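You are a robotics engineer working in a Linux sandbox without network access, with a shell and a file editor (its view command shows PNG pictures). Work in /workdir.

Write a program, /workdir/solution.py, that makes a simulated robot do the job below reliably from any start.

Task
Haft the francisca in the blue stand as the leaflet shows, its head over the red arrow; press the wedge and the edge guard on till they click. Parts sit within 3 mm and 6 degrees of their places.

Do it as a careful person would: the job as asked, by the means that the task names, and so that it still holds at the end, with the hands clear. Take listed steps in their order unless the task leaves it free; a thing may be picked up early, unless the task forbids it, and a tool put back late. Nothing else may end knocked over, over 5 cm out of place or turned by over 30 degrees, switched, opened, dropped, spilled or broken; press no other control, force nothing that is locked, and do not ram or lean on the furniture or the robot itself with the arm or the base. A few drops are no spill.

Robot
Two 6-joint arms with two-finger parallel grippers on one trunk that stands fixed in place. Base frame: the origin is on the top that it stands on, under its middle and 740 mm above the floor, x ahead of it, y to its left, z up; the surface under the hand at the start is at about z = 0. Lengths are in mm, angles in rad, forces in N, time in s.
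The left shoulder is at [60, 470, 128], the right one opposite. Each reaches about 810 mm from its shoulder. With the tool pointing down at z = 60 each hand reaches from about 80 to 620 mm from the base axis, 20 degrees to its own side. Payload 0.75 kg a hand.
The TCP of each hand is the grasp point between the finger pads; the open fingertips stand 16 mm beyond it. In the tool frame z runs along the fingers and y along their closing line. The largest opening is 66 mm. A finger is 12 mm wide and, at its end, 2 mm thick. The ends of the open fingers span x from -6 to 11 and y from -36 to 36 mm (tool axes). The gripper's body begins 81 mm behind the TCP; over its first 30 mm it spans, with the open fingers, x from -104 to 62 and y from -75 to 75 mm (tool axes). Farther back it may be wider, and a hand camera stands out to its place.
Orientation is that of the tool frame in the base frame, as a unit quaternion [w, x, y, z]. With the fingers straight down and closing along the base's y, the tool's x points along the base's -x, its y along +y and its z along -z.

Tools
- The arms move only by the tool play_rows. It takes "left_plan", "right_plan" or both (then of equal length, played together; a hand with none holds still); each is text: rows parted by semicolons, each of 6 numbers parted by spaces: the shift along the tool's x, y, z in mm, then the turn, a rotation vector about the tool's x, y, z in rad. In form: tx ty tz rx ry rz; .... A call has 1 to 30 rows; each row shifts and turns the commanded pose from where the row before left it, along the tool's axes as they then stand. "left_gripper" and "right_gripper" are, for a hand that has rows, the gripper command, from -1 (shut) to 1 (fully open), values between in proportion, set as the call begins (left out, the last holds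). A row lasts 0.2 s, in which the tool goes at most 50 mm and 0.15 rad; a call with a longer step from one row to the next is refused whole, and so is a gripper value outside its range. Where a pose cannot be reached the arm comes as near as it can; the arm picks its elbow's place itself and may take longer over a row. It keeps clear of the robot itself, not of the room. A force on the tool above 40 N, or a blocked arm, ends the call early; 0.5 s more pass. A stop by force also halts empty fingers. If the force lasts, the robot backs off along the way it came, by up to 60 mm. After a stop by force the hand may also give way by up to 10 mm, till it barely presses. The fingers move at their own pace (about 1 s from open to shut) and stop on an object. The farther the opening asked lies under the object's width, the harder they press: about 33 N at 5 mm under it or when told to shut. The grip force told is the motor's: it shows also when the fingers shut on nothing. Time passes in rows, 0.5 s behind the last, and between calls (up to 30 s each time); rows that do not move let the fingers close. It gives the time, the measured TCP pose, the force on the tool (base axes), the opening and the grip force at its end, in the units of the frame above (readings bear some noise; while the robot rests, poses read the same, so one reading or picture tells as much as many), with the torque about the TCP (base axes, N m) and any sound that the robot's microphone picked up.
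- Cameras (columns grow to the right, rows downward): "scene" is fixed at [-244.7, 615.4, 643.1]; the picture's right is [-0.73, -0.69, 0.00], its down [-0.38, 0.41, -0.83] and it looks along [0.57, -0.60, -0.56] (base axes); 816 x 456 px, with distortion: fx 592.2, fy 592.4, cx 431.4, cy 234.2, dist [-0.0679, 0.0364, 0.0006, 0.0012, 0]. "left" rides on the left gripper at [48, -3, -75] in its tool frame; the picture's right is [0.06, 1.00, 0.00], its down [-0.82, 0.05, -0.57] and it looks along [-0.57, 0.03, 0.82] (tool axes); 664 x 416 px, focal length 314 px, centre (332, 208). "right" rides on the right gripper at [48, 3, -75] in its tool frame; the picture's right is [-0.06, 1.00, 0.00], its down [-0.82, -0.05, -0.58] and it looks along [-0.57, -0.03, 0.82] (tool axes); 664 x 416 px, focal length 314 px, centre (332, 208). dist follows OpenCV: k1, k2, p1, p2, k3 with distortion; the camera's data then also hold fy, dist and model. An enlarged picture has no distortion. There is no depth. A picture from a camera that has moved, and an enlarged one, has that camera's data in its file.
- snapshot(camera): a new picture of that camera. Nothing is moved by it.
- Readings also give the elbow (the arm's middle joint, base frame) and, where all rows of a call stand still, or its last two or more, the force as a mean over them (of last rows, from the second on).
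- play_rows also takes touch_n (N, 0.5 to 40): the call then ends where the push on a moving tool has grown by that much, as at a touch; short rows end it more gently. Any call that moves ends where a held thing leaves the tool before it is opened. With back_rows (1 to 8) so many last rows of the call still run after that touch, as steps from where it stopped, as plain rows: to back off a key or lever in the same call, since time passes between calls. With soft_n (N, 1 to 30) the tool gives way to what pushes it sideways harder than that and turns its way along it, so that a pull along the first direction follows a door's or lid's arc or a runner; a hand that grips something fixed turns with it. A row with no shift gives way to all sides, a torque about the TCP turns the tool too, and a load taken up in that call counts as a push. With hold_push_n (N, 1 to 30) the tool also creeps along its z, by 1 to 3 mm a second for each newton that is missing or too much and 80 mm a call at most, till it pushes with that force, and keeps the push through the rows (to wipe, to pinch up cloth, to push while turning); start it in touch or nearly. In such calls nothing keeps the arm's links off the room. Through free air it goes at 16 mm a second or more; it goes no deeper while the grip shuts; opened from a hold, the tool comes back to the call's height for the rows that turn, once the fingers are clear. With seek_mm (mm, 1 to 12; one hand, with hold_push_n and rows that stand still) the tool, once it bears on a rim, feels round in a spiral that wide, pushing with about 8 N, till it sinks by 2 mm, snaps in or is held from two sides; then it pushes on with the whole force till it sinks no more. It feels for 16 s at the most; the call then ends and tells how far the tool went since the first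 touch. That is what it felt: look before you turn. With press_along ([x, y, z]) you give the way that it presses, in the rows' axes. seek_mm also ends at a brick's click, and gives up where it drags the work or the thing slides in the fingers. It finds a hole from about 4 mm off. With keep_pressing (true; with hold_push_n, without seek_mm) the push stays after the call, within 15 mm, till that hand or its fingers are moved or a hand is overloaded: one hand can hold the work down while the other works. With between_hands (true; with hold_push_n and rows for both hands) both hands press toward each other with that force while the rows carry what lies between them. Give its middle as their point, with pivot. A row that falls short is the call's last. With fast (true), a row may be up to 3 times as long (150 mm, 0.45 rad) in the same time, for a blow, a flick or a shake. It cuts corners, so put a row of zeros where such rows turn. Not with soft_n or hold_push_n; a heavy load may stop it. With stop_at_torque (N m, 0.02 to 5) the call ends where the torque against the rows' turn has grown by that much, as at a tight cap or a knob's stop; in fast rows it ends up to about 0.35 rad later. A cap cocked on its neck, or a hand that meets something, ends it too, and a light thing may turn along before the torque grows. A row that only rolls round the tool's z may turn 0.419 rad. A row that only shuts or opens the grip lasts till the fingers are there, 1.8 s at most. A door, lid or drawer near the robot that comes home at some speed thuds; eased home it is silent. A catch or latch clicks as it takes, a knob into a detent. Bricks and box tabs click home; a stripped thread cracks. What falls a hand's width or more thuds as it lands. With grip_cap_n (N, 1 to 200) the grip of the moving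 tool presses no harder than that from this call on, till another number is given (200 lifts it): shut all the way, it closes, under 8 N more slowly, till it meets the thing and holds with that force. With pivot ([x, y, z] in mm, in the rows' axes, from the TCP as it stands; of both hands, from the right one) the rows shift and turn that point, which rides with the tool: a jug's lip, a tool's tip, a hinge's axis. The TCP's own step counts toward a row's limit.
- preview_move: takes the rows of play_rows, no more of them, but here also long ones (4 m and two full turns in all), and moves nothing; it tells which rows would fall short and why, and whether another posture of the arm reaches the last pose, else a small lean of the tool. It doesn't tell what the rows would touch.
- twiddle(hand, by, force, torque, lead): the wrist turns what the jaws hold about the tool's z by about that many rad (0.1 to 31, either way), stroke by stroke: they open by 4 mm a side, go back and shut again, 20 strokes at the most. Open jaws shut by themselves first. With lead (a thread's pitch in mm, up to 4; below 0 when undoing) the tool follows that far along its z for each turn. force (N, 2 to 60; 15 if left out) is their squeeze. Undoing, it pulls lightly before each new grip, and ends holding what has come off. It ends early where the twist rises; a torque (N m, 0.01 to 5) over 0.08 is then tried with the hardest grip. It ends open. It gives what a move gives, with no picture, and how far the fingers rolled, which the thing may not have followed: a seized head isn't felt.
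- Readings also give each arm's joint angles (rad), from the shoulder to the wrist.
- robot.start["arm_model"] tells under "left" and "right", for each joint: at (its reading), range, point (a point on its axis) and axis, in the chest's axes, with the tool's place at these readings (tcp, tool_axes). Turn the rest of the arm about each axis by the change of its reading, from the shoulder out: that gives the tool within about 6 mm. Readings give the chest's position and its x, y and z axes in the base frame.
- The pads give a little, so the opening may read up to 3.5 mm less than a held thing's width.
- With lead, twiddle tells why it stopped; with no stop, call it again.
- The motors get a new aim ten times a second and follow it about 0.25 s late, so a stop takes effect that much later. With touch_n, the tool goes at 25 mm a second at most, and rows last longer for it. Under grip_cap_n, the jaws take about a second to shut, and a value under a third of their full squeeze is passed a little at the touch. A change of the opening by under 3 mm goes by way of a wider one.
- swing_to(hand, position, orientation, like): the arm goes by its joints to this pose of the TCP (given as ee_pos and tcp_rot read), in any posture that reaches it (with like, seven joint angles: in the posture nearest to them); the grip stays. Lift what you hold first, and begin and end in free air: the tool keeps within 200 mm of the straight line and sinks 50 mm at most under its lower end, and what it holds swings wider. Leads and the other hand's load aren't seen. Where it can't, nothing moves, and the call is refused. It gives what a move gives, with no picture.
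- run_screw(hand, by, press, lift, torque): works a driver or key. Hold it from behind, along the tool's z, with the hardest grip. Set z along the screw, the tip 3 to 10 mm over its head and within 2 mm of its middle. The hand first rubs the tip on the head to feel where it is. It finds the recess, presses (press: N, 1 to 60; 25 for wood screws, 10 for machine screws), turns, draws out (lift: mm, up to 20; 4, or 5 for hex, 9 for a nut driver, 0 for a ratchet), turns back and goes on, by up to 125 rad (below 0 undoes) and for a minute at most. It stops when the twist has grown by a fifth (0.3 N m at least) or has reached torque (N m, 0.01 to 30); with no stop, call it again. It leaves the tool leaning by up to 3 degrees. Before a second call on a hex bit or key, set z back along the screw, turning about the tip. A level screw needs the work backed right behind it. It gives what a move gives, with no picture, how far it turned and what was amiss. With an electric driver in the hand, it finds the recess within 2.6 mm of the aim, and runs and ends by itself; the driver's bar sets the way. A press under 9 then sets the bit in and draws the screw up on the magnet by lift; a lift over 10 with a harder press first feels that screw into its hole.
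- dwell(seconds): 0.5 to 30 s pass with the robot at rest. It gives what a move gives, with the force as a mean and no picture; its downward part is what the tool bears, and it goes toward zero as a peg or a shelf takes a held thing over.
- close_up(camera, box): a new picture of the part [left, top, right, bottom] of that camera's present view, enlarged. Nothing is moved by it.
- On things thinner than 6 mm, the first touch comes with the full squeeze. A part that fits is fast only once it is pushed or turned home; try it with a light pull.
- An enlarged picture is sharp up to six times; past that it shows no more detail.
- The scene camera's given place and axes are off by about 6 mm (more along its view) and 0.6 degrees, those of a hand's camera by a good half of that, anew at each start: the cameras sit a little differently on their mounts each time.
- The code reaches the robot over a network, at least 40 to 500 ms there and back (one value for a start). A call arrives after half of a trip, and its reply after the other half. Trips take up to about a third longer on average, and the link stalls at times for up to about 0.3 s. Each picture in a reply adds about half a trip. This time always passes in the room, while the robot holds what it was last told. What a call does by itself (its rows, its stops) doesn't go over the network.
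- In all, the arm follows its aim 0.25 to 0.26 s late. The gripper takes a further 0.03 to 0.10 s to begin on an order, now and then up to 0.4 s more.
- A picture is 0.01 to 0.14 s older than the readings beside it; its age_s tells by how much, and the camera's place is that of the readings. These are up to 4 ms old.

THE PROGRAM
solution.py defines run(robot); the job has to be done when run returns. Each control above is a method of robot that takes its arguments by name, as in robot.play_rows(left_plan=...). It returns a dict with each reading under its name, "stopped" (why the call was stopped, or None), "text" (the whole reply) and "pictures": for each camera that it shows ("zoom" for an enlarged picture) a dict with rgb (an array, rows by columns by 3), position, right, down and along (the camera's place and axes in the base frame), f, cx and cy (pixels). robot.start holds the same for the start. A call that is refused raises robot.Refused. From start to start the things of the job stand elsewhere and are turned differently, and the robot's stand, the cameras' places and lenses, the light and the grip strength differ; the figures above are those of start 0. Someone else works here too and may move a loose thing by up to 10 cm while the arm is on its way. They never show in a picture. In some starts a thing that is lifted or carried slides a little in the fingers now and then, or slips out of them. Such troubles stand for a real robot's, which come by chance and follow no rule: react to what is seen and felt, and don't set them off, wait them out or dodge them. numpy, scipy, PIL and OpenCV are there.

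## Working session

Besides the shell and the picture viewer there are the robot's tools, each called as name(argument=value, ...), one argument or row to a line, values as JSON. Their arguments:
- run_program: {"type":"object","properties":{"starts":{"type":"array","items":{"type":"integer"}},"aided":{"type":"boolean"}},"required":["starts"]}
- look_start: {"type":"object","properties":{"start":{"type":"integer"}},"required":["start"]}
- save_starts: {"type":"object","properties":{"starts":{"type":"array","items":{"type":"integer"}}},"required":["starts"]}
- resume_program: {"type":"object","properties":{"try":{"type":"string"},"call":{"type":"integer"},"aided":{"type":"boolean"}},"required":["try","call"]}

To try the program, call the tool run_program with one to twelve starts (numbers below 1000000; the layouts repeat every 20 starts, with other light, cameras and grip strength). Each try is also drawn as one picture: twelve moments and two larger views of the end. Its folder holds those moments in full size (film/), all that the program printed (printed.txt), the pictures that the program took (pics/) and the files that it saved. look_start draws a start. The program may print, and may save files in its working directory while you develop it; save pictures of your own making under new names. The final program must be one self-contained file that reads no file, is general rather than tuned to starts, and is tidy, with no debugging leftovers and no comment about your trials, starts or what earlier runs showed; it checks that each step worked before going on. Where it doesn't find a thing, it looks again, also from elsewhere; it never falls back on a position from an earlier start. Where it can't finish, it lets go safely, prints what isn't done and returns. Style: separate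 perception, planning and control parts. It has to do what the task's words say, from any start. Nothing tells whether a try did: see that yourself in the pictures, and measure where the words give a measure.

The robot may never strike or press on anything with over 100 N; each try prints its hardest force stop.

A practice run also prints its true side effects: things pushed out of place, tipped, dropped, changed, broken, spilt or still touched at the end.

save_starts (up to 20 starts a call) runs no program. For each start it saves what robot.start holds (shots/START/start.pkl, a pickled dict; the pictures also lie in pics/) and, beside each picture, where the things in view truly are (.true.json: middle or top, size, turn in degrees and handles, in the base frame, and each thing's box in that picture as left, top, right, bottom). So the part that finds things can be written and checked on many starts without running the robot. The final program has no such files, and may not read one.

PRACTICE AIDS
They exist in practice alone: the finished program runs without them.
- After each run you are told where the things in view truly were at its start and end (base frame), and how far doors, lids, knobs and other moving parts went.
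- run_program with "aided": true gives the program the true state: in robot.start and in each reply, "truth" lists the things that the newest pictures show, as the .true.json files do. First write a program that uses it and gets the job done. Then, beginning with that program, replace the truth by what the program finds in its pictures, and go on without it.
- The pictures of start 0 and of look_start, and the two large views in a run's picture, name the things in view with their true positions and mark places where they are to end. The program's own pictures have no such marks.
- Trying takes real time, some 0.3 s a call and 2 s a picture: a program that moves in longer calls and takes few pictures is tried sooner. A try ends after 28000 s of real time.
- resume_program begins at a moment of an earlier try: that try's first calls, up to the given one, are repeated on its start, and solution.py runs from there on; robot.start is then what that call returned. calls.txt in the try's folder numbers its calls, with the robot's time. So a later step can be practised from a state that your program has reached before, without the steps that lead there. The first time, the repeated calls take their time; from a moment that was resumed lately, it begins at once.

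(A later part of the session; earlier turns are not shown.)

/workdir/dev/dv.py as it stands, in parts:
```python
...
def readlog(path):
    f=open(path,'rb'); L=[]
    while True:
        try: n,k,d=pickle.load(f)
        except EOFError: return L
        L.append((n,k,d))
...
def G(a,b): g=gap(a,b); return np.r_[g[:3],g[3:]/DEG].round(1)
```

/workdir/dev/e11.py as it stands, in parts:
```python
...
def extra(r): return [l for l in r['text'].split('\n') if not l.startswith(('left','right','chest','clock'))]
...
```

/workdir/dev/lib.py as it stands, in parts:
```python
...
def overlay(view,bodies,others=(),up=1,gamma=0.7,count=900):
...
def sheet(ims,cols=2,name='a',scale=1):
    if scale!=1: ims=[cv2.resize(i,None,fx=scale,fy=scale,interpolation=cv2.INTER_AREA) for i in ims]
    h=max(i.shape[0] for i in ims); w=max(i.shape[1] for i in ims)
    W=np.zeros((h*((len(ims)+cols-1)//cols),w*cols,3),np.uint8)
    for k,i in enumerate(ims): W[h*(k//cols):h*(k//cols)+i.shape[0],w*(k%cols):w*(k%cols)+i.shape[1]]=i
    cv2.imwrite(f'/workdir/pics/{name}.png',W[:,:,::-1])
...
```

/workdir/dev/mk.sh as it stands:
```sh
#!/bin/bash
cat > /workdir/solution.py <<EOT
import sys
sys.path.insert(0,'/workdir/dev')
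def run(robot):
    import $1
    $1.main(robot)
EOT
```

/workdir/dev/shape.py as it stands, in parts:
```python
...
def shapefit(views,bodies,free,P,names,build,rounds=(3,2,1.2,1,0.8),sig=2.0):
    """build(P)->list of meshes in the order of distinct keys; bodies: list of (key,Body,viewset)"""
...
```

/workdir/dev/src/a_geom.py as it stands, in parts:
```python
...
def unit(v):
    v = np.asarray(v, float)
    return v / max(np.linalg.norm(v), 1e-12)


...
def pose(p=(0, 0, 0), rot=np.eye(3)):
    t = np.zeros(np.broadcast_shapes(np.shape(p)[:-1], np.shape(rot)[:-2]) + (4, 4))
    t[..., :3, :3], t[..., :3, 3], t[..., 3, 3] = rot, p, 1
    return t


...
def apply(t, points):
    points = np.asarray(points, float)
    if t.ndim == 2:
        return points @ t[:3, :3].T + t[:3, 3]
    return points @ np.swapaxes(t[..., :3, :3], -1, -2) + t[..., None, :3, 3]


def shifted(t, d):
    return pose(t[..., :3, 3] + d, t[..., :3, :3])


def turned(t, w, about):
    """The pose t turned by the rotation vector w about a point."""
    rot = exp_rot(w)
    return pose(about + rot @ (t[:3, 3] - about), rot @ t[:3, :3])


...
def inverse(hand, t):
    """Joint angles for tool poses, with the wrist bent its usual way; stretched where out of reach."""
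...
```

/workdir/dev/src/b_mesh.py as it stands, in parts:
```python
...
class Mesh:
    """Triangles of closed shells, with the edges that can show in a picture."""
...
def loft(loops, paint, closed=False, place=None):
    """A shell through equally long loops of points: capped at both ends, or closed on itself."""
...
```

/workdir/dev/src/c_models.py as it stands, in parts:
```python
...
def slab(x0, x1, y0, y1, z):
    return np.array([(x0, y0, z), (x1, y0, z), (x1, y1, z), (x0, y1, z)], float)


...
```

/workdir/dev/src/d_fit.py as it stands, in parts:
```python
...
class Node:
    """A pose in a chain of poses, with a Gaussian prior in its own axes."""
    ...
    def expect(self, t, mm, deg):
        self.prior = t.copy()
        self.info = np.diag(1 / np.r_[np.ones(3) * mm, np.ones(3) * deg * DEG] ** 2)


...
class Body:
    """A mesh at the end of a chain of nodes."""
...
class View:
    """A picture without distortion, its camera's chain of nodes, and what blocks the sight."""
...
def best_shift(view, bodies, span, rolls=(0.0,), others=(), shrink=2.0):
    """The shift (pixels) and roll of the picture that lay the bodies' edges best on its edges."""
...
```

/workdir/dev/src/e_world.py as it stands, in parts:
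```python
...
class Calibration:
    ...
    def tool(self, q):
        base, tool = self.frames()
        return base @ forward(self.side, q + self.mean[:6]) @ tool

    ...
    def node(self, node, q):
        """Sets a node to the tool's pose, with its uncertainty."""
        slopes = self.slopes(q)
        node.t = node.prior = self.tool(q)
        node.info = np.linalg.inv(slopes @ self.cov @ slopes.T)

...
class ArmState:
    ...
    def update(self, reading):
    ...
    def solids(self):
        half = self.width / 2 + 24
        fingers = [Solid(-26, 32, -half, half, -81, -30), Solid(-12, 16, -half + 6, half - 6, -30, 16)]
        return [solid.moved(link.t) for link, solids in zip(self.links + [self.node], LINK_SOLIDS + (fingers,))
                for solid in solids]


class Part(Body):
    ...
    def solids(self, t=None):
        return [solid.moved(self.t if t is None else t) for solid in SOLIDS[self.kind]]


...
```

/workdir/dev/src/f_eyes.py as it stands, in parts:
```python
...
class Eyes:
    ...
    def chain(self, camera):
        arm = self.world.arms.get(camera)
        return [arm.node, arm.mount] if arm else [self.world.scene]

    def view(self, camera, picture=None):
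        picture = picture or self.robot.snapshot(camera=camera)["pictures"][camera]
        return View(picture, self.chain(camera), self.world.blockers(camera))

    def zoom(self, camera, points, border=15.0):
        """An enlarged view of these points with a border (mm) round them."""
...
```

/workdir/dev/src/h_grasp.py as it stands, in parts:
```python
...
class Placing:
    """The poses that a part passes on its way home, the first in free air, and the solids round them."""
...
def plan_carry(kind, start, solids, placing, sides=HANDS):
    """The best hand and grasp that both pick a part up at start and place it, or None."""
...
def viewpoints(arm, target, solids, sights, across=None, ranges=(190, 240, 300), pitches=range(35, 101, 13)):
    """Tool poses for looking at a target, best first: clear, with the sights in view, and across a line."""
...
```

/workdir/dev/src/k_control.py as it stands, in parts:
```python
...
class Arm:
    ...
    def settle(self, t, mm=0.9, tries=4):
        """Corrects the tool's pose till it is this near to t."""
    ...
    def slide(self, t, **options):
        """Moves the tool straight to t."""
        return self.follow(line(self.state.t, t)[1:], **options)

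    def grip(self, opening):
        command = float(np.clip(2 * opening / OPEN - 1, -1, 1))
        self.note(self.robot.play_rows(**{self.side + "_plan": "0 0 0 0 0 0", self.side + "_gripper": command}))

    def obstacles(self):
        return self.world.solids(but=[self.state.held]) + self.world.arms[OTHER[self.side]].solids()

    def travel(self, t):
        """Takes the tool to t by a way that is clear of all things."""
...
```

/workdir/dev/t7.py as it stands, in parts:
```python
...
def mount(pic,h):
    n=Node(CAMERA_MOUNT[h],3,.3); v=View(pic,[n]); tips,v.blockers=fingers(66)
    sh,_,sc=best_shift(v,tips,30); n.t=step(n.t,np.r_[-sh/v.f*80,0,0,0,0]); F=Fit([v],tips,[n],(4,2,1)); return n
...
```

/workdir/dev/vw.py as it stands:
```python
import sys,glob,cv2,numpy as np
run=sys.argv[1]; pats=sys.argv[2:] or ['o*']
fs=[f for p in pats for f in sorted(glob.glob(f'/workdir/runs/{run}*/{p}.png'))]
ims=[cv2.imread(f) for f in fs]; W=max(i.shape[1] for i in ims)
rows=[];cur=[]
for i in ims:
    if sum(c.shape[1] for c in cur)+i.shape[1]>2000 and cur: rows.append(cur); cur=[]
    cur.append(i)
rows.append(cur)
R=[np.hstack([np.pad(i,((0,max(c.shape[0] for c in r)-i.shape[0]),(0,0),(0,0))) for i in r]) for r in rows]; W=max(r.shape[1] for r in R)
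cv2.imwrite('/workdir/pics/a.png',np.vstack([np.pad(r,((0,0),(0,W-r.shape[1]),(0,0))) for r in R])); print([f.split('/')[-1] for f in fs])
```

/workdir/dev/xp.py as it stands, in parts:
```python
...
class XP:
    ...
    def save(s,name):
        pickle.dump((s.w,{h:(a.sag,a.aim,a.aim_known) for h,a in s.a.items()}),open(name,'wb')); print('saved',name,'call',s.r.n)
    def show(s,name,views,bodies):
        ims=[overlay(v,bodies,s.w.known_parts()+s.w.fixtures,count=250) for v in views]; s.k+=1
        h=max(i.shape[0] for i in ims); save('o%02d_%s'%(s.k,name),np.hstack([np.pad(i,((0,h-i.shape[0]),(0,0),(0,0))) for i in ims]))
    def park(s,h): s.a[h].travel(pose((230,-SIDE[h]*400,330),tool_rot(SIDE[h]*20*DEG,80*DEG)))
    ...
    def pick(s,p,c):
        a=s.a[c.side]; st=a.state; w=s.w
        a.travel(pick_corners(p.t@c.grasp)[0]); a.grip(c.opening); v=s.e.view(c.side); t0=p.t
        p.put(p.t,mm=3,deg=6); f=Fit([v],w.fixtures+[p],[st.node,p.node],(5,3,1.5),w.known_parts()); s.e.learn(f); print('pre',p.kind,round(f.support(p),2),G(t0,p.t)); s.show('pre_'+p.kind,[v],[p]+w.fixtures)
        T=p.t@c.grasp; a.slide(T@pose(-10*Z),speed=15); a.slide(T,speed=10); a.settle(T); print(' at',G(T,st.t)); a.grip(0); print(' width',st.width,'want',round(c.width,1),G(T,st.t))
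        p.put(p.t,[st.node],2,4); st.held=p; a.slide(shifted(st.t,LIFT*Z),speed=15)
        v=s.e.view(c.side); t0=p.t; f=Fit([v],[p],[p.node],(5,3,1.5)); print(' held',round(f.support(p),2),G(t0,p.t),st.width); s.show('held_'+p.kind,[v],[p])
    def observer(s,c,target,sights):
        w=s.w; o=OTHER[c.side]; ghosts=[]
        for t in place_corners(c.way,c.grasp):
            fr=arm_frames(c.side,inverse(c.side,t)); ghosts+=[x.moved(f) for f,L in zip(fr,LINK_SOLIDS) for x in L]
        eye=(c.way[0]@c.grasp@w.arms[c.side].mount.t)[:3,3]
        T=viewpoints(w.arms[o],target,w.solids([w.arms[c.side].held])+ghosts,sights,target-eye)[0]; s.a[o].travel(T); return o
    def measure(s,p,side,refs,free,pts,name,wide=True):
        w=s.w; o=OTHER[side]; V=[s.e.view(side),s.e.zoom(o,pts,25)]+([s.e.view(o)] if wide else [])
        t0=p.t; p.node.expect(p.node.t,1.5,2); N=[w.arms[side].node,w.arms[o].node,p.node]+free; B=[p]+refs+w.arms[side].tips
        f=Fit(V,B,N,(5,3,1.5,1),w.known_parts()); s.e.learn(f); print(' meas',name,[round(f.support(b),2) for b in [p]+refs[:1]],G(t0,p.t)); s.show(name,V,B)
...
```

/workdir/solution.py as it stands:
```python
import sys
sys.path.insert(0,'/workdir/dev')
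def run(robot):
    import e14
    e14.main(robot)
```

resume_program(
  try="017_start17",
  call=294,
  aided=true,
)

```text
start 17: the program ran to its end; ended at 395 s after 23 calls; force stops 0; side effects: fr wedge is still touched; picture: runs/019_start17/film.png
truly, at the start (base frame, mm): short hickory haft middle [195.0, 54.0, 25.0], turned 0.0 degrees; brass grip ring middle [85.0, 136.0, 7.0], turned 163.0 degrees; leather grip middle [471.0, 25.0, 45.0], turned -91.0 degrees; brass grip ring middle [310.0, 297.0, 17.0], turned -62.0 degrees; copper collar middle [83.0, 245.0, 14.0], turned -19.0 degrees; blunt francisca head middle [350.0, -224.0, 73.0], turned 91.0 degrees; walnut wedge middle [265.0, -175.0, 32.0], turned -90.0 degrees; red leather edge guard middle [157.0, -257.0, 14.0], turned 134.0 degrees; leaflet middle [542.0, 405.0, 133.0], turned -91.0 degrees
truly, at the end (base frame, mm): short hickory haft middle [315.0, 77.0, 112.0], turned 90.0 degrees; brass grip ring middle [85.0, 136.0, 7.0], turned 163.0 degrees; leather grip middle [315.0, 78.0, 83.0], turned -89.0 degrees; brass grip ring middle [315.0, 79.0, 31.0], turned -91.0 degrees; copper collar middle [315.0, 75.0, 205.0], turned 88.0 degrees; blunt francisca head middle [316.0, 25.0, 257.0], turned 91.0 degrees; walnut wedge middle [315.0, 74.0, 265.0], turned -91.0 degrees; red leather edge guard middle [157.0, -257.0, 14.0], turned 134.0 degrees; leaflet middle [542.0, 405.0, 133.0], turned -91.0 degrees
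5.2 [-0.2 -0.  -0.4  0.  -0.1  0.2] [('haft', [315.0, 78.0, 112.0]), ('collar', [315.0, 76.0, 205.0]), ('head', [315.0, 26.0, 257.0]), ('wedge', [315.0, 75.0, 265.0])]
4 [ -7.8   8.7 -11.8] 0.33332507009578194 None [] [('haft', [315.0, 78.0, 112.0]), ('collar', [315.0, 77.0, 205.0]), ('head', [316.0, 27.0, 257.0]), ('wedge', [315.0, 76.0, 265.0])]
8 [ -7.2   9.7 -14.8] 0.43217305425537234 None [] [('haft', [315.0, 78.0, 112.0]), ('collar', [315.0, 77.0, 205.0]), ('head', [316.0, 27.0, 257.0]), ('wedge', [316.0, 76.0, 265.0])]
12 [ -3.6   4.3 -14. ] 5.9115842232662885 None [] [('haft', [315.0, 79.0, 118.0]), ('collar', [315.0, 77.0, 211.0]), ('head', [316.0, 27.0, 263.0]), ('wedge', [315.0, 77.0, 271.0])]
16 [ -5.6   7.9 -16.1] 9.22626667411032 None [] [('haft', [315.0, 79.0, 121.0]), ('collar', [314.0, 77.0, 214.0]), ('head', [316.0, 28.0, 266.0]), ('wedge', [315.0, 77.0, 274.0])]
0 [ 6.3 -7.8  3.8] 0.2428922321402638 None [] [('haft', [315.0, 78.0, 112.0]), ('collar', [314.0, 76.0, 205.0]), ('head', [315.0, 27.0, 257.0]), ('wedge', [314.0, 76.0, 265.0])]
-5 [ 2.1 -3.8 10.5] 0.05460696223667583 None [] [('haft', [315.0, 78.0, 112.0]), ('collar', [315.0, 76.0, 205.0]), ('head', [316.0, 26.0, 257.0]), ('wedge', [315.0, 75.0, 265.0])]
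-10 [ 3.5 -3.9 13.6] 0.013870099591656526 None [] [('haft', [315.0, 78.0, 112.0]), ('collar', [315.0, 76.0, 205.0]), ('head', [316.0, 26.0, 257.0]), ('wedge', [315.0, 75.0, 265.0])]
-20 [ 2.5 -1.5 20. ] -0.029312227062405327 None [] [('haft', [315.0, 78.0, 112.0]), ('collar', [315.0, 75.0, 205.0]), ('head', [316.0, 25.0, 257.0]), ('wedge', [315.0, 75.0, 265.0])]
-30 [ 0.5  1.2 22.5] -1.5864893383114804 None [] [('haft', [315.0, 77.0, 112.0]), ('collar', [315.0, 75.0, 205.0]), ('head', [316.0, 25.0, 257.0]), ('wedge', [315.0, 74.0, 265.0])]
```

```bash
cd /workdir/dev; cat > e15.py <<'EOF'
from xp import *
from e11 import extra
def tt(x):
    r=x.r.snapshot(camera='left'); return [(t['name'].split()[-1],t['centre'][2]) for t in r['truth'] if t['name'].split()[-1] in('haft','wedge')]
def main(robot):
    x=XP(robot,'/workdir/runs/015_start17/s_wedge_a.pkl'); w=x.w; p=w.wedge
    a=x.a['right']; st=a.state; sym=pose() if (inv(w.haft.t)@p.t)[0,0]>0 else HALF_TURNS[1]
    at=lambda z: w.haft.t@pose((0,0,z))@sym; tool=lambda t: t@inv(p.node.t); rel=lambda: G(at(0),p.t)[2]
    for zz in (305,295): a.slide(tool(at(zz)),speed=5,free=False)
    for zz in (288,285,282,278,274,268,260):
        a.slide(tool(at(zz)),speed=5,free=False); print(zz,rel(),st.force,extra(x.r.last),tt(x),end=' ')
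        a.slide(tool(at(302)),speed=5,free=False); r=tt(x); print('pull',rel(),r)
        if r[0][1]>114: break
    print(x.r.last['text'])
EOF
./mk.sh e15
```

```text
(no output)
```

resume_program(
  try="015_start17",
  call=242,
  aided=true,
)

```text
start 17: the program ran to its end; ended at 361 s after 30 calls; force stops 0; side effects: fr wedge is still touched; picture: runs/020_start17/film.png
truly, at the start (base frame, mm): short hickory haft middle [195.0, 54.0, 25.0], turned 0.0 degrees; brass grip ring middle [85.0, 136.0, 7.0], turned 163.0 degrees; leather grip middle [471.0, 25.0, 45.0], turned -91.0 degrees; brass grip ring middle [310.0, 297.0, 17.0], turned -62.0 degrees; copper collar middle [83.0, 245.0, 14.0], turned -19.0 degrees; blunt francisca head middle [350.0, -224.0, 73.0], turned 91.0 degrees; walnut wedge middle [265.0, -175.0, 32.0], turned -90.0 degrees; red leather edge guard middle [157.0, -257.0, 14.0], turned 134.0 degrees; leaflet middle [542.0, 405.0, 133.0], turned -91.0 degrees
truly, at the end (base frame, mm): short hickory haft middle [315.0, 78.0, 112.0], turned 90.0 degrees; brass grip ring middle [85.0, 136.0, 7.0], turned 163.0 degrees; copper collar middle [315.0, 76.0, 205.0], turned 88.0 degrees; blunt francisca head middle [315.0, 26.0, 257.0], turned 90.0 degrees; walnut wedge middle [315.0, 76.0, 285.0], turned -91.0 degrees; red leather edge guard middle [157.0, -257.0, 14.0], turned 134.0 degrees; leaflet middle [542.0, 405.0, 133.0], turned -91.0 degrees
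288 289.7 [ 7.2 12.8  4.7] [] [('haft', 112.0), ('wedge', 268.0)] pull 307.1 [('haft', 112.0), ('wedge', 285.0)]
285 288.0 [ 7.1 10.1  5.9] [] [('haft', 112.0), ('wedge', 266.0)] pull 307.3 [('haft', 112.0), ('wedge', 285.0)]
282 287.8 [6.5 8.9 7.8] [] [('haft', 112.0), ('wedge', 265.0)] pull 287.8 [('haft', 113.0), ('wedge', 265.0)]
278 287.2 [4.9 7.9 5.8] [] [('haft', 112.0), ('wedge', 265.0)] pull 287.6 [('haft', 112.0), ('wedge', 265.0)]
274 287.2 [6.2 9.9 7. ] [] [('haft', 112.0), ('wedge', 265.0)] pull 287.7 [('haft', 112.0), ('wedge', 265.0)]
268 287.2 [5.4 7.5 9.6] [] [('haft', 112.0), ('wedge', 265.0)] pull 287.9 [('haft', 112.0), ('wedge', 265.0)]
260 286.9 [ 3.7  6.4 10.5] [] [('haft', 112.0), ('wedge', 265.0)] pull 307.1 [('haft', 112.0), ('wedge', 285.0)]
taken
```

```bash
cd /workdir/dev; cat > e16.py <<'EOF'
from xp import *
from e11 import extra
def main(robot):
    x=XP(robot,'/workdir/runs/017_start17/s_press_b.pkl'); w=x.w; p=w.guard
    x.park('left'); S=w.solids([p]); seat=lambda d,off=np.zeros(3): w.head.t@pose(np.array([116+d,0,39])+off,rot_y(np.pi/2))
    c=plan_carry(p.kind,p.t,S,Placing([seat(34),seat(0)],S)); sym=inv(seat(0))@c.way[-1]; print(c.side,c.grasp,(c.way[-1]@c.grasp)[:3,:3],inverse(c.side,c.way[-1]@c.grasp))
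    x.pick(p,c); a=x.a[c.side]; st=a.state; o=OTHER[c.side]
    edge=apply(w.head.t,(121,0,39)); ends=apply(w.head.t,[(116,0,-2),(116,0,80)])
    x.observer(c,edge,list(ends)); print(w.arms[o].t)
    at=lambda d: seat(d)@sym; tool=lambda t: t@inv(p.node.t); rel=lambda: G(seat(0),p.t@inv(sym))
    a.travel(tool(at(70))); a.slide(tool(at(50)),speed=15)
    x.show('slot',[x.e.zoom(o,apply(p.t,p.mesh.v),5),x.e.view(c.side)],[])
    for d in (36,26):
        w.haft.node.expect(w.haft.node.t,.5,.3); w.head.node.expect(w.head.node.t,.5,1.5)
        x.measure(p,c.side,[w.head,w.haft]+w.fixtures,[w.haft.node,w.head.node],np.vstack([ends,apply(p.t,p.mesh.v)]),p.kind,d==36); print(' hover',rel()); a.slide(tool(at(d)),speed=8); print(rel())
    a.settle(tool(at(25))); print(rel())
    x.save('s_guard_a.pkl')
    for d in (15,8,2,-3,-8,-14,-20): 
        stop=a.slide(tool(at(d)),speed=5,free=False); print(' ',d,rel(),st.force,stop,extra(x.r.last))
        v=x.e.zoom(o,ends,25); x.show('in',[v],[p]); print([(t['centre'],t['yaw'],t['tilt']) for t in x.r.last['truth'] if t['name'].split()[-1] in ('guard','head')])
        if stop: break
    x.save('s_guard_b.pkl')
EOF
./mk.sh e16
```

```text
(no output)
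```

resume_program(
  try="017_start17",
  call=294,
  aided=true,
)

```text
start 17: the program ran to its end; ended at 432 s after 42 calls; force stops 0; side effects: fr guard is still touched; picture: runs/021_start17/film.png
truly, at the start (base frame, mm): short hickory haft middle [195.0, 54.0, 25.0], turned 0.0 degrees; brass grip ring middle [85.0, 136.0, 7.0], turned 163.0 degrees; leather grip middle [471.0, 25.0, 45.0], turned -91.0 degrees; brass grip ring middle [310.0, 297.0, 17.0], turned -62.0 degrees; copper collar middle [83.0, 245.0, 14.0], turned -19.0 degrees; blunt francisca head middle [350.0, -224.0, 73.0], turned 91.0 degrees; walnut wedge middle [265.0, -175.0, 32.0], turned -90.0 degrees; red leather edge guard middle [157.0, -257.0, 14.0], turned 134.0 degrees; leaflet middle [542.0, 405.0, 133.0], turned -91.0 degrees
truly, at the end (base frame, mm): short hickory haft middle [316.0, 83.0, 112.0], turned 91.0 degrees; brass grip ring middle [85.0, 136.0, 7.0], turned 163.0 degrees; blunt francisca head middle [321.0, 39.0, 260.0], turned -106.0 degrees; walnut wedge middle [317.0, 87.0, 265.0], turned -91.0 degrees; red leather edge guard middle [327.0, -30.0, 253.0], turned 85.0 degrees
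right [[-0.93  0.    0.37  0.25]
 [ 0.    1.    0.    0.  ]
 [-0.37  0.   -0.93  8.73]
 [ 0.    0.    0.    1.  ]] [[-0.    1.    0.  ]
 [ 0.33 -0.    0.94]
 [ 0.94  0.   -0.33]] [0.74 0.01 1.93 1.46 0.78 1.38]
pre guard 0.73 [-5.2  0.7  2.9 -0.4  1.9 -0.4]
 at [ 0.2 -0.1  0.1  0.2 -0.3  0.1]
 width 14.4 want 13.2 [ 0.8  0.2  0.4  0.2 -0.1  0. ]
 held 0.63 [ 1.  -0.  -1.5 -1.8 -0.8  0.1] 14.4
[[ -0.62   0.7    0.34 261.86]
 [  0.62   0.71  -0.34  -1.96]
 [ -0.48   0.    -0.88 321.69]
 [  0.     0.     0.     1.  ]]
 meas guard [0.66, 0.73] [ 2.2  2.  -0.7  3.4 -0.6 -0.4]
 hover [ 5.8  4.2 50.3  3.9 -0.5 -0.6]
[ 0.9  0.8 36.6  0.4 -0.2 -0.1]
 meas guard [0.62, 0.77] [ 0.2 -0.   0.1  0.5  0.2 -0.3]
 hover [ 1.4  1.3 36.9  0.4  0.4 -0.7]
[ 1.3  0.9 26.4 -0.2  0.1 -0.3]
[ 0.5  1.5 25.3  0.3 -0.2  0.3]
saved s_guard_a.pkl call 28
  15 [-0.8  0.4 16.4  0.4  0.2 -0.4] [-5.5 -5.9 -0.7] None []
[([315.0, 26.0, 257.0], 88.0, 93), ([313.0, -54.0, 249.0], 69.0, 91)]
  8 [-1.9  1.5  9.8  0.2  0.3  0.2] [-5.3 -7.4 -1.1] None []
[([315.0, 32.0, 258.0], 90.0, 92), ([314.0, -48.0, 251.0], 52.0, 91)]
  2 [-2.8  4.   5.   0.5  0.3  0.4] [-4.8 -8.1 -0.6] None []
[([316.0, 36.0, 259.0], 119.0, 91), ([316.0, -43.0, 252.0], 47.0, 91)]
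  -3 [-3.9  4.8  0.7  0.9  0.5  0.3] [ -5.2 -10.2  -0.3] None []
[([317.0, 37.0, 260.0], -118.0, 89), ([317.0, -39.0, 253.0], 78.0, 95)]
  -8 [-3.1  6.  -3.6  0.8  0.2 -0. ] [ -5.4 -10.9  -2. ] None []
[([317.0, 37.0, 260.0], -101.0, 89), ([318.0, -34.0, 253.0], 85.0, 100)]
  -14 [-2.5  9.4 -6.3  1.3 -0.   0.2] [ -4.2 -12.7   0. ] None []
[([319.0, 38.0, 260.0], -102.0, 89), ([322.0, -31.0, 253.0], 85.0, 103)]
  -20 [-2.7 14.6 -7.9  1.9 -0.2  0.3] [ -8.5 -23.1  -1.4] None []
[([321.0, 39.0, 260.0], -105.0, 89), ([327.0, -30.0, 253.0], 85.0, 102)]
saved s_guard_b.pkl call 42
```

```bash
cd /workdir/dev; python3 vw.py 021 'o01*' 'o02*' 'o03*' 'o04*' 'o06*' 'o08*' 'o09*' 'o10*' 'o11*' 'o12*'
```

```text
['o01_pre_guard.png', 'o02_held_guard.png', 'o03_slot.png', 'o04_guard.png', 'o06_in.png', 'o08_in.png', 'o09_in.png', 'o10_in.png', 'o11_in.png', 'o12_in.png']
```

View /workdir/pics/a.png

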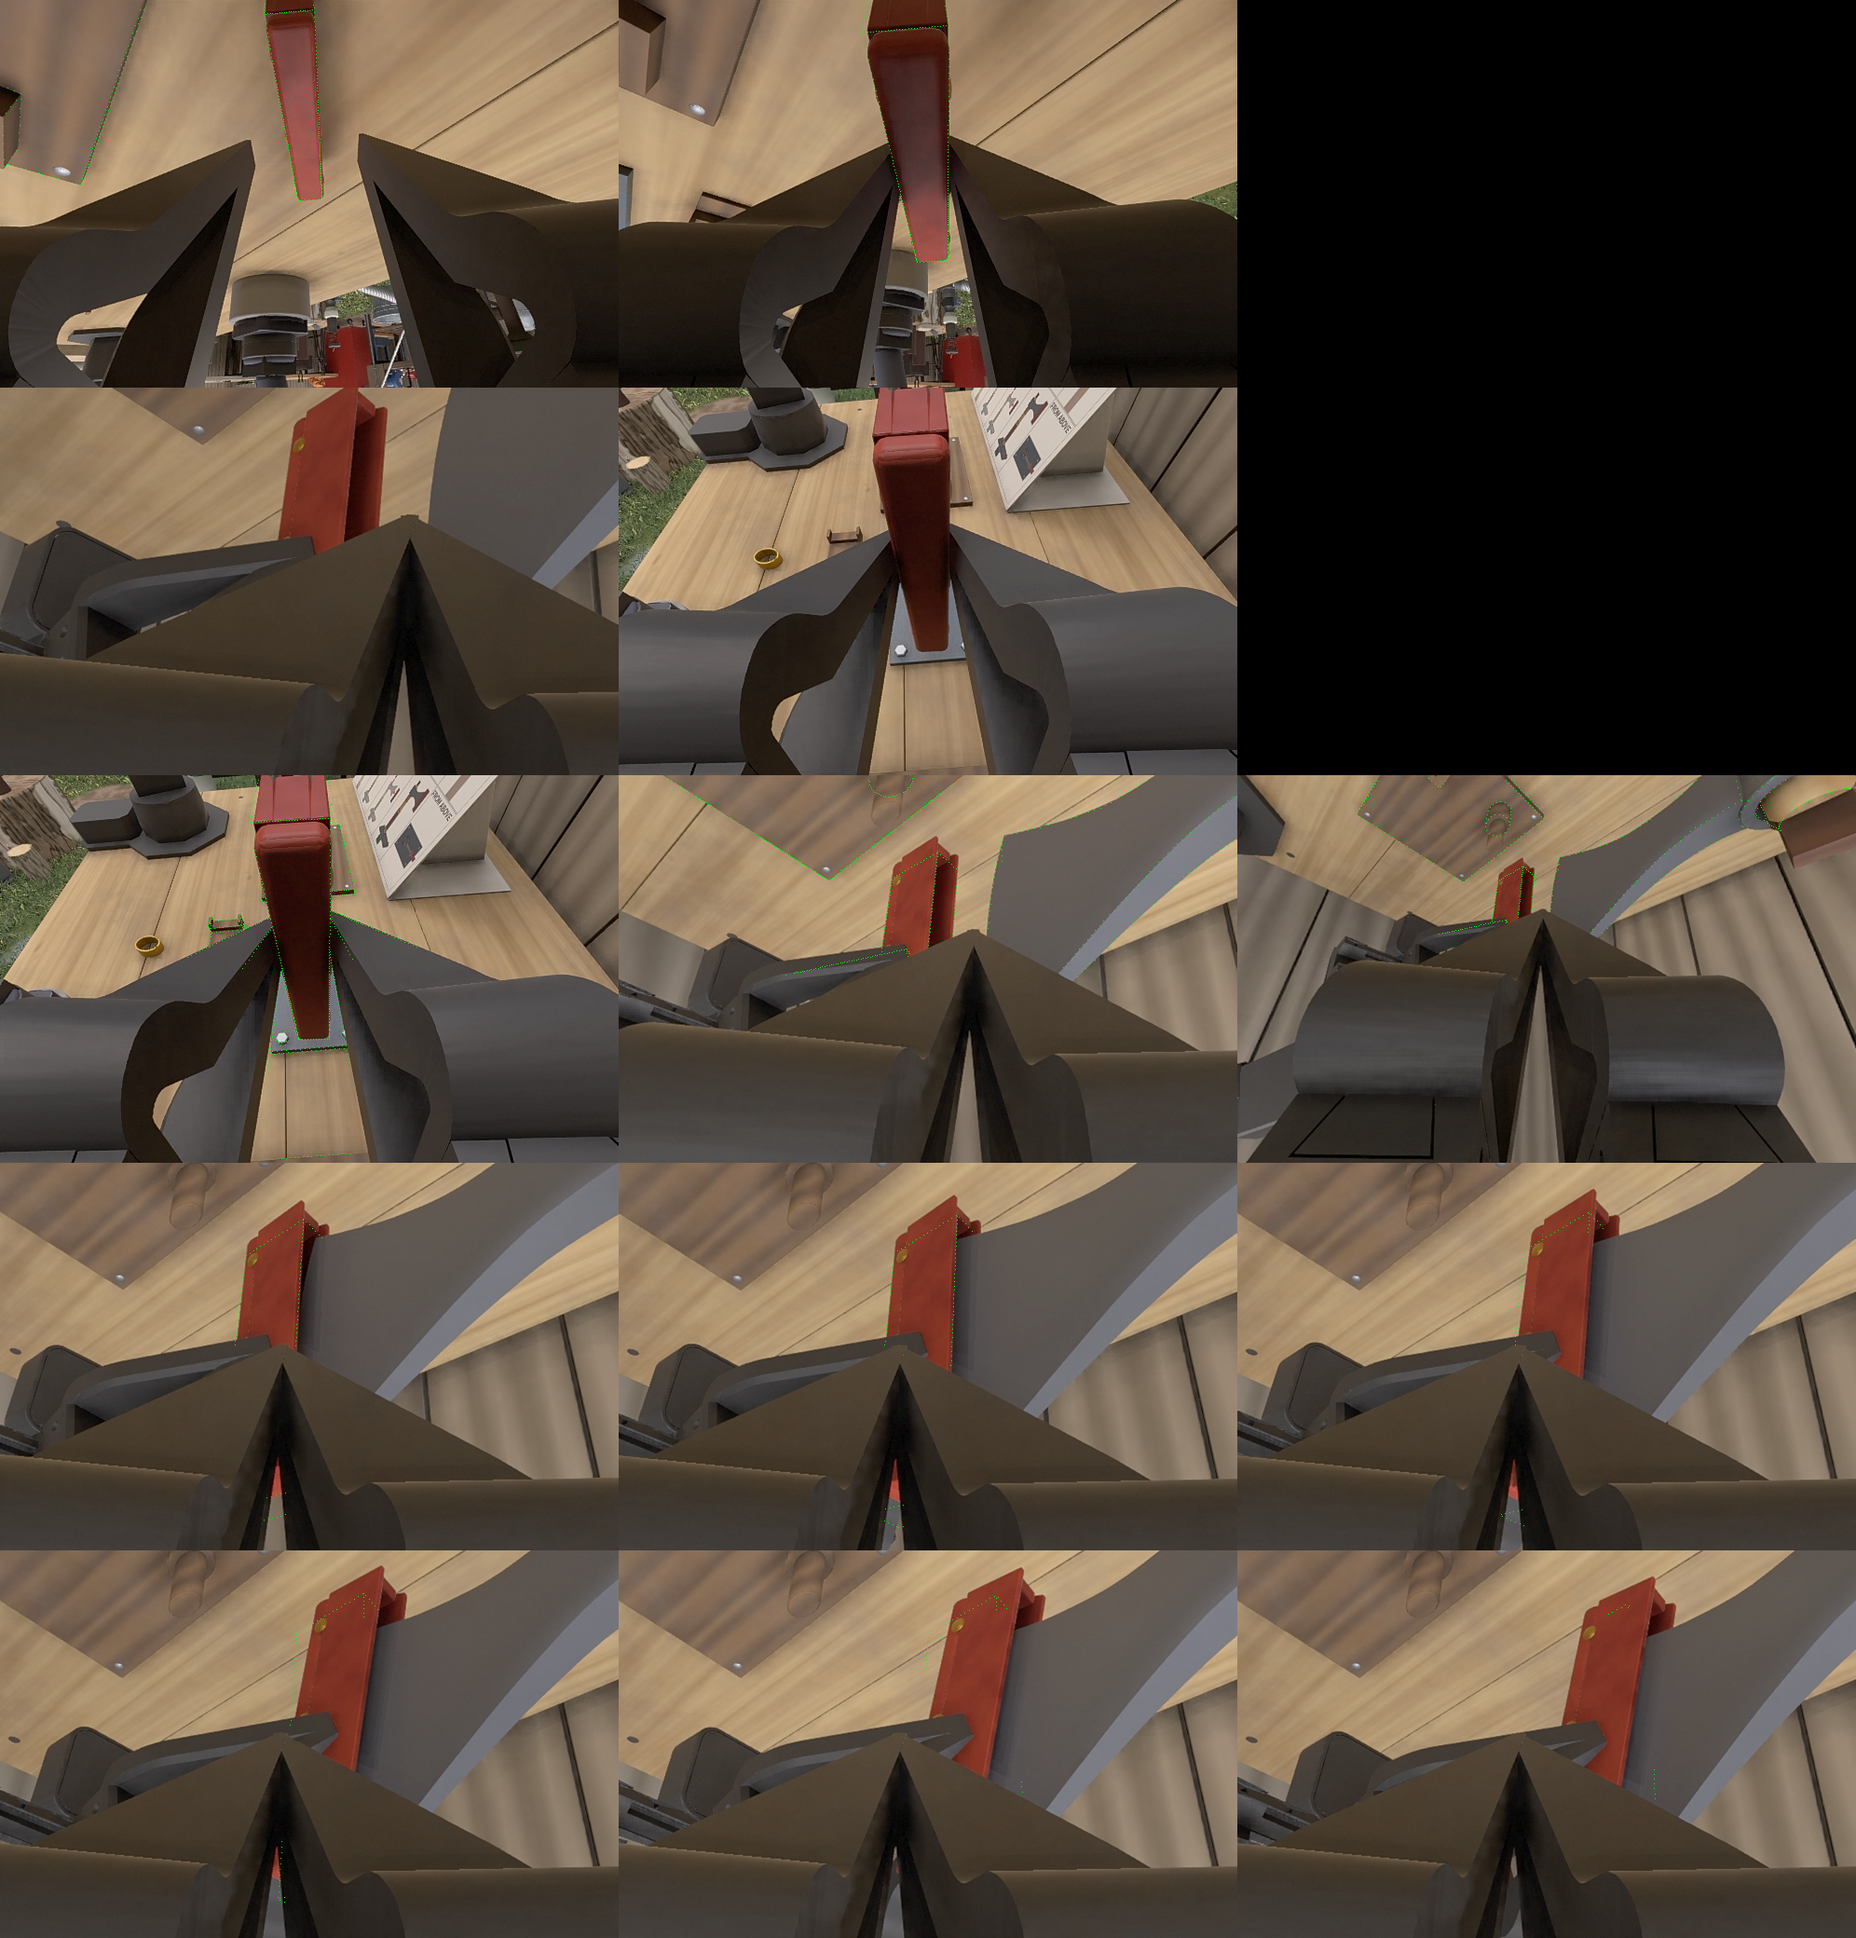

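```bash
cd /workdir/dev; cat shape.py; cat > e17.py <<'EOF'
from xp import *
def main(robot):
    x=XP(robot,'/workdir/runs/021_start17/s_guard_a.pkl'); w=x.w; p=w.guard
    a=x.a['right']; st=a.state; o=x.a['left']; o.grip(66)
    a.slide(st.t@pose(-60*Z)); x.park('left')
    a.travel(shifted(st.t,[-130,0,-40])); c=p.t[:3,3]; V=[]; print(p.t)
    for d,up in (((0,1,0),0),((0,1,0),.6),((-1,1,0),0),((-1,.25,0),.1),((-.3,.5,0),1),((-.3,1,0),-.45)):
        d=unit(unit(d)+up*Z); TT=viewpoints(w.arms['left'],c,o.obstacles()+st.solids(),[c],None,ranges=(150,190),pitches=range(-40,101,10))
        TT=np.array(TT); e=(TT@w.arms['left'].mount.t)[:,:3,3]-c; k=np.argmax(e@d/np.linalg.norm(e,axis=1)); print(e[k])
        try: o.travel(TT[k])
        except Trouble as t: print(t); continue
        v=x.e.zoom('left',apply(p.t,p.mesh.v),5); x.show('g',[v],[]); V.append((x.r.last['pictures']['zoom'],v.t))
    V.append((x.r.snapshot(camera='right')['pictures']['right'],st.t@st.mount.t))
    pickle.dump((V,p.t),open('views.pkl','wb'))
EOF
./mk.sh e17
```

```text
from lib import *
def shapefit(views,bodies,free,P,names,build,rounds=(3,2,1.2,1,0.8),sig=2.0):
    """build(P)->list of meshes in the order of distinct keys; bodies: list of (key,Body,viewset)"""
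    for reach in rounds:
        M=build(P); D={}
        for n in names:
            Q=dict(P); Q[n]+=0.05; D[n]=build(Q)
        for k,b,_ in bodies: b.mesh=M[k]
        nf=6*len(free); N=nf+len(names); ms=[]
        for v in views:
            bs=[(k,b) for k,b,vs in bodies if v in vs]
            tri=v.triangles([b for k,b in bs]+v.blockers)
            for k,b in bs:
                if not v.may_show(b): continue
                m=Match(v,b,tri,free,reach,500)
                if not m.count: continue
                rel=inv(v.t)@b.t; X0=apply(inv(rel),m.points); E=b.mesh.edges; a=b.mesh.v[E[:,0]]; d=b.mesh.v[E[:,1]]-a
                t=np.clip(np.einsum('ijk,jk->ij',X0[:,None]-a[None],d)/((d*d).sum(1)+1e-9),0,1)
                j=np.linalg.norm(a[None]+t[:,:,None]*d[None]-X0[:,None],axis=2).argmin(1); t=t[np.arange(len(j)),j][:,None]
                J=np.zeros((m.count,len(names))); p0=v.pixels(m.points)
                for i,n in enumerate(names):
                    V=D[n][k].v; X1=V[E[j,0]]*(1-t)+V[E[j,1]]*t
                    J[:,i]=((v.pixels(apply(rel,X1))-p0)*m.normals).sum(1)/0.05
                m.jac=np.c_[m.jac,J]; m.key=k; ms.append(m)
        prior=np.zeros((N,N)); prior[nf:,nf:]=np.eye(len(names))/sig**2
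        for k,n in enumerate(free): prior[6*k:6*k+6,6*k:6*k+6]=n.info
        home=np.concatenate([gap(n.t,n.prior) for n in free]+[np.zeros(len(names))]); ch=np.zeros(N)
        for w in (1,.85,.7,.55,.4,.25,.1,0,0):
            H=prior.copy(); g=prior@home
            for m in ms:
                want,sure=m.assign(ch,w); c=np.nonzero(np.abs(m.jac).sum(0))[0]; Jc=m.jac[:,c]; A=Jc.T*(sure*m.weight); H[np.ix_(c,c)]+=A@Jc; g[c]+=A@want
            ch=np.linalg.solve(H,g)
        for k,n in enumerate(free): n.t=step(n.t,ch[6*k:6*k+6])
        for i,n in enumerate(names): P[n]+=ch[nf+i]
    sd=np.sqrt(np.diag(np.linalg.inv(H)))[nf:]
    print(' '.join('%s=%.2f(%.2f)'%(n,P[n],s) for n,s in zip(names,sd)))
    print({k:round(float(np.concatenate([m.support for m in ms if m.key==k]).mean()),2) for k in set(m.key for m in ms)})
    return ms
```

resume_program(
  try="021_start17",
  call=322,
  aided=true,
)

```text
start 17: the program ran to its end; ended at 466 s after 18 calls; force stops 0; side effects: fr guard is still touched; picture: runs/022_start17/film.png
truly, at the start (base frame, mm): short hickory haft middle [195.0, 54.0, 25.0], turned 0.0 degrees; brass grip ring middle [85.0, 136.0, 7.0], turned 163.0 degrees; leather grip middle [471.0, 25.0, 45.0], turned -91.0 degrees; brass grip ring middle [310.0, 297.0, 17.0], turned -62.0 degrees; copper collar middle [83.0, 245.0, 14.0], turned -19.0 degrees; blunt francisca head middle [350.0, -224.0, 73.0], turned 91.0 degrees; walnut wedge middle [265.0, -175.0, 32.0], turned -90.0 degrees; red leather edge guard middle [157.0, -257.0, 14.0], turned 134.0 degrees; leaflet middle [542.0, 405.0, 133.0], turned -91.0 degrees
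truly, at the end (base frame, mm): short hickory haft middle [315.0, 78.0, 112.0], turned 90.0 degrees; brass grip ring middle [85.0, 136.0, 7.0], turned 163.0 degrees; leather grip middle [315.0, 79.0, 83.0], turned -90.0 degrees; brass grip ring middle [315.0, 79.0, 31.0], turned -91.0 degrees; copper collar middle [315.0, 76.0, 205.0], turned 88.0 degrees; blunt francisca head middle [316.0, 26.0, 257.0], turned 92.0 degrees; walnut wedge middle [316.0, 75.0, 265.0], turned -92.0 degrees; red leather edge guard middle [179.0, -123.0, 235.0], turned 50.0 degrees
[[   0.02    1.     -0.01  182.71]
 [   0.04   -0.01   -1.   -124.14]
 [  -1.      0.02   -0.04  238.14]
 [   0.      0.      0.      1.  ]]
[ -5.33 189.54 -12.02]
[ -5.33 170.16  84.36]
[-108.79  102.84   -9.49]
[-126.69   68.29   42.26]
[-81.08 129.77 112.63]
[ -5.33 174.   -76.13]
```

```bash
cd /workdir/dev; python3 vw.py 022
```

```text
['o01_g.png', 'o02_g.png', 'o03_g.png', 'o04_g.png', 'o05_g.png', 'o06_g.png']
```

View /workdir/pics/a.png

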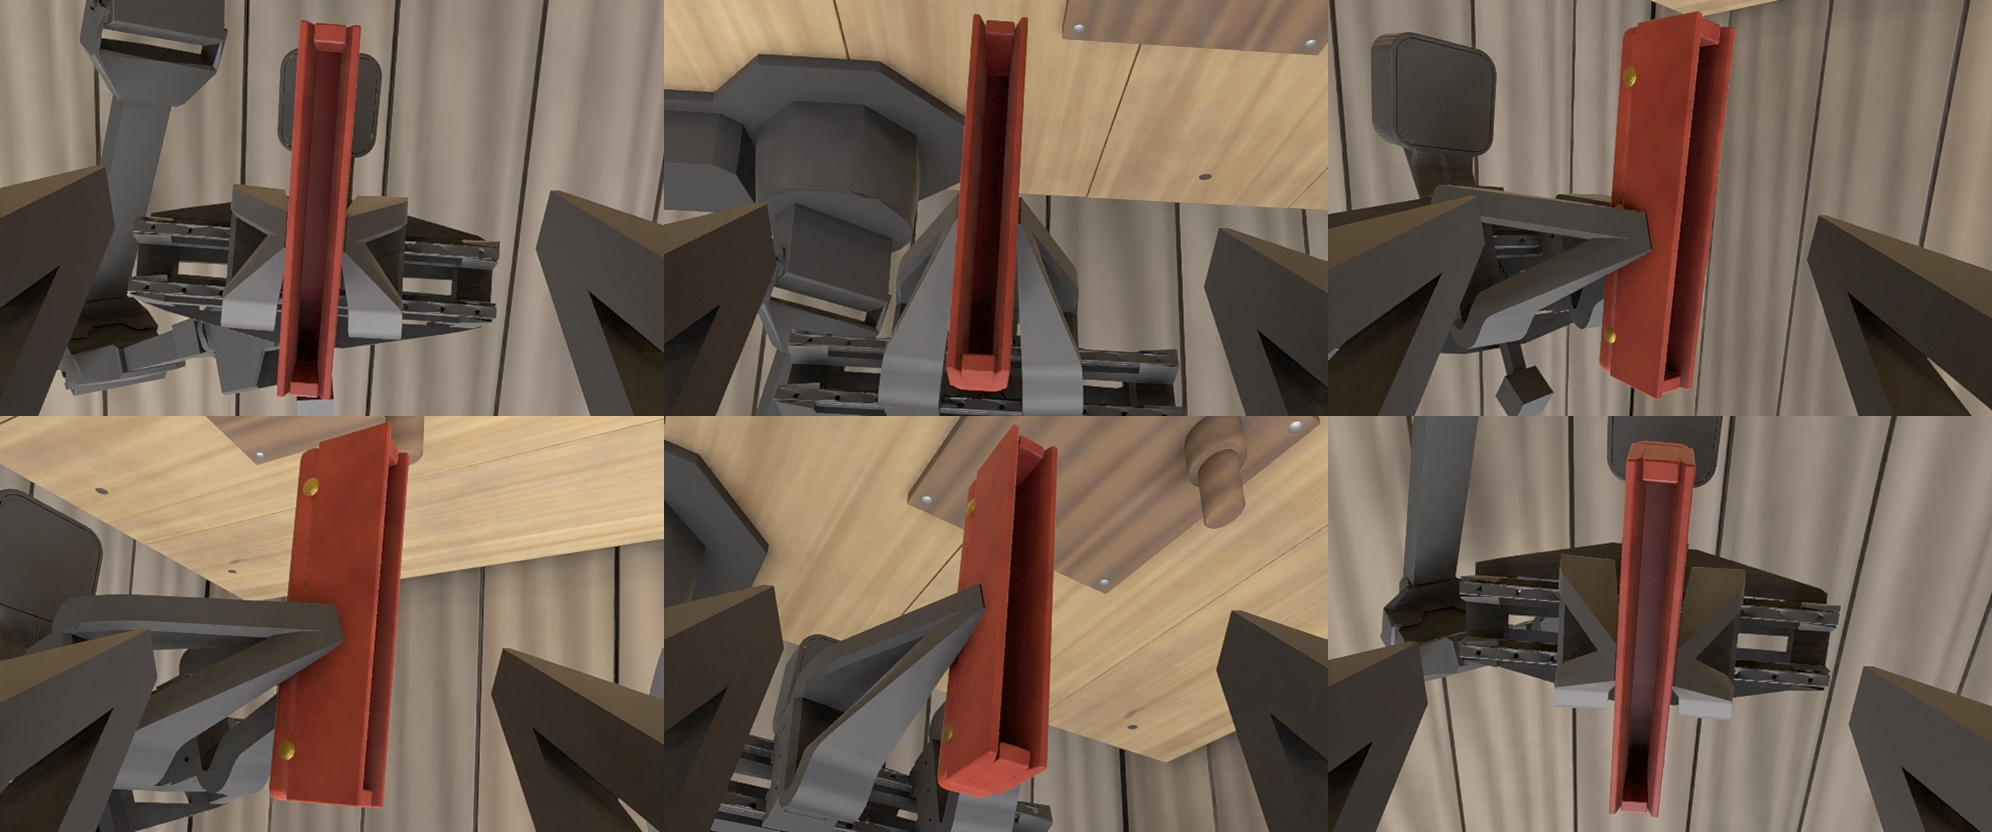

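```bash
cd /workdir/dev; cat > t17.py <<'EOF'
from dv import *
from shape import shapefit
V,T=pickle.load(open('../runs/022_start17/views.pkl','rb'))
w,_=pickle.load(open('../runs/021_start17/s_guard_a.pkl','rb'))
L=readlog('../runs/022_start17/log.pkl')
def build(P):
    g=type('o',(),P); r=g.r
    cheeks=[box(-g.L,g.L,s*g.wi,s*g.wo,-14,g.zc,RED) for s in (1,-1)]
    ends=[box(s*g.Li,s*g.Le,-g.wi,g.wi,g.ze,g.zc,RED) for s in (1,-1)]
    spine=loft([slab(-g.Ls,g.Ls,-g.ws,g.ws,g.zc),slab(-g.Ls,g.Ls,-g.ws,g.ws,g.zt-r),slab(-g.Ls+r,g.Ls-r,-g.ws+r,g.ws-r,g.zt)],RED)
    return {'g':Mesh(*cheeks,*ends,spine)}
P=dict(L=49,wi=4,wo=7,zc=9,Li=45,Le=48.6,ze=-11,Ls=48.3,ws=6.8,zt=14,r=1.2)
N=Node(T,4,3); nodes=[Node(t,1.5,.5) for _,t in V]
for n,k,d in L[::-1]:
    if n=='play_rows': w.arms['right'].update(d); break
views=[View(c,[n],w.arms['right'].tips+w.arms['right'].roots) for (c,_),n in zip(V,nodes)]
b=Body(build(P)['g'],N)
for v in views:
    sh,_,sc=best_shift(v,[b],40); n=v.chain[0]; n.t=turned(n.t,v.t[:3,:3]@[sh[1]/v.f,-sh[0]/v.f,0],v.t[:3,3]); print(sh,end=' ')
Fit(views,[b],[N]+nodes,(4,3,2))
shapefit(views,[('g',b,views)],[N]+nodes,P,list(P),build,rounds=(2,1.5,1,.8,.6,.6))
print(G(T,N.t))
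sheet([overlay(v,[b],up=2,count=1200)[:,330:1000] for v in views[:6]],3)
EOF
python3 t17.py
```

```text
[-6.  6.] [-2. -6.] [ 2. -2.] [ 6. -8.] [-2. -8.] [-6.  2.] [ 0. -6.] L=48.44(0.24) wi=4.14(0.03) wo=7.35(0.04) zc=6.34(0.13) Li=44.13(0.22) Le=48.23(0.24) ze=-12.22(0.09) Ls=48.15(0.24) ws=7.03(0.05) zt=12.38(0.16) r=0.20(0.05)
{'g': 0.55}
[ 1.  -1.3 -2.6 -3.5 -0.8  0.3]
```

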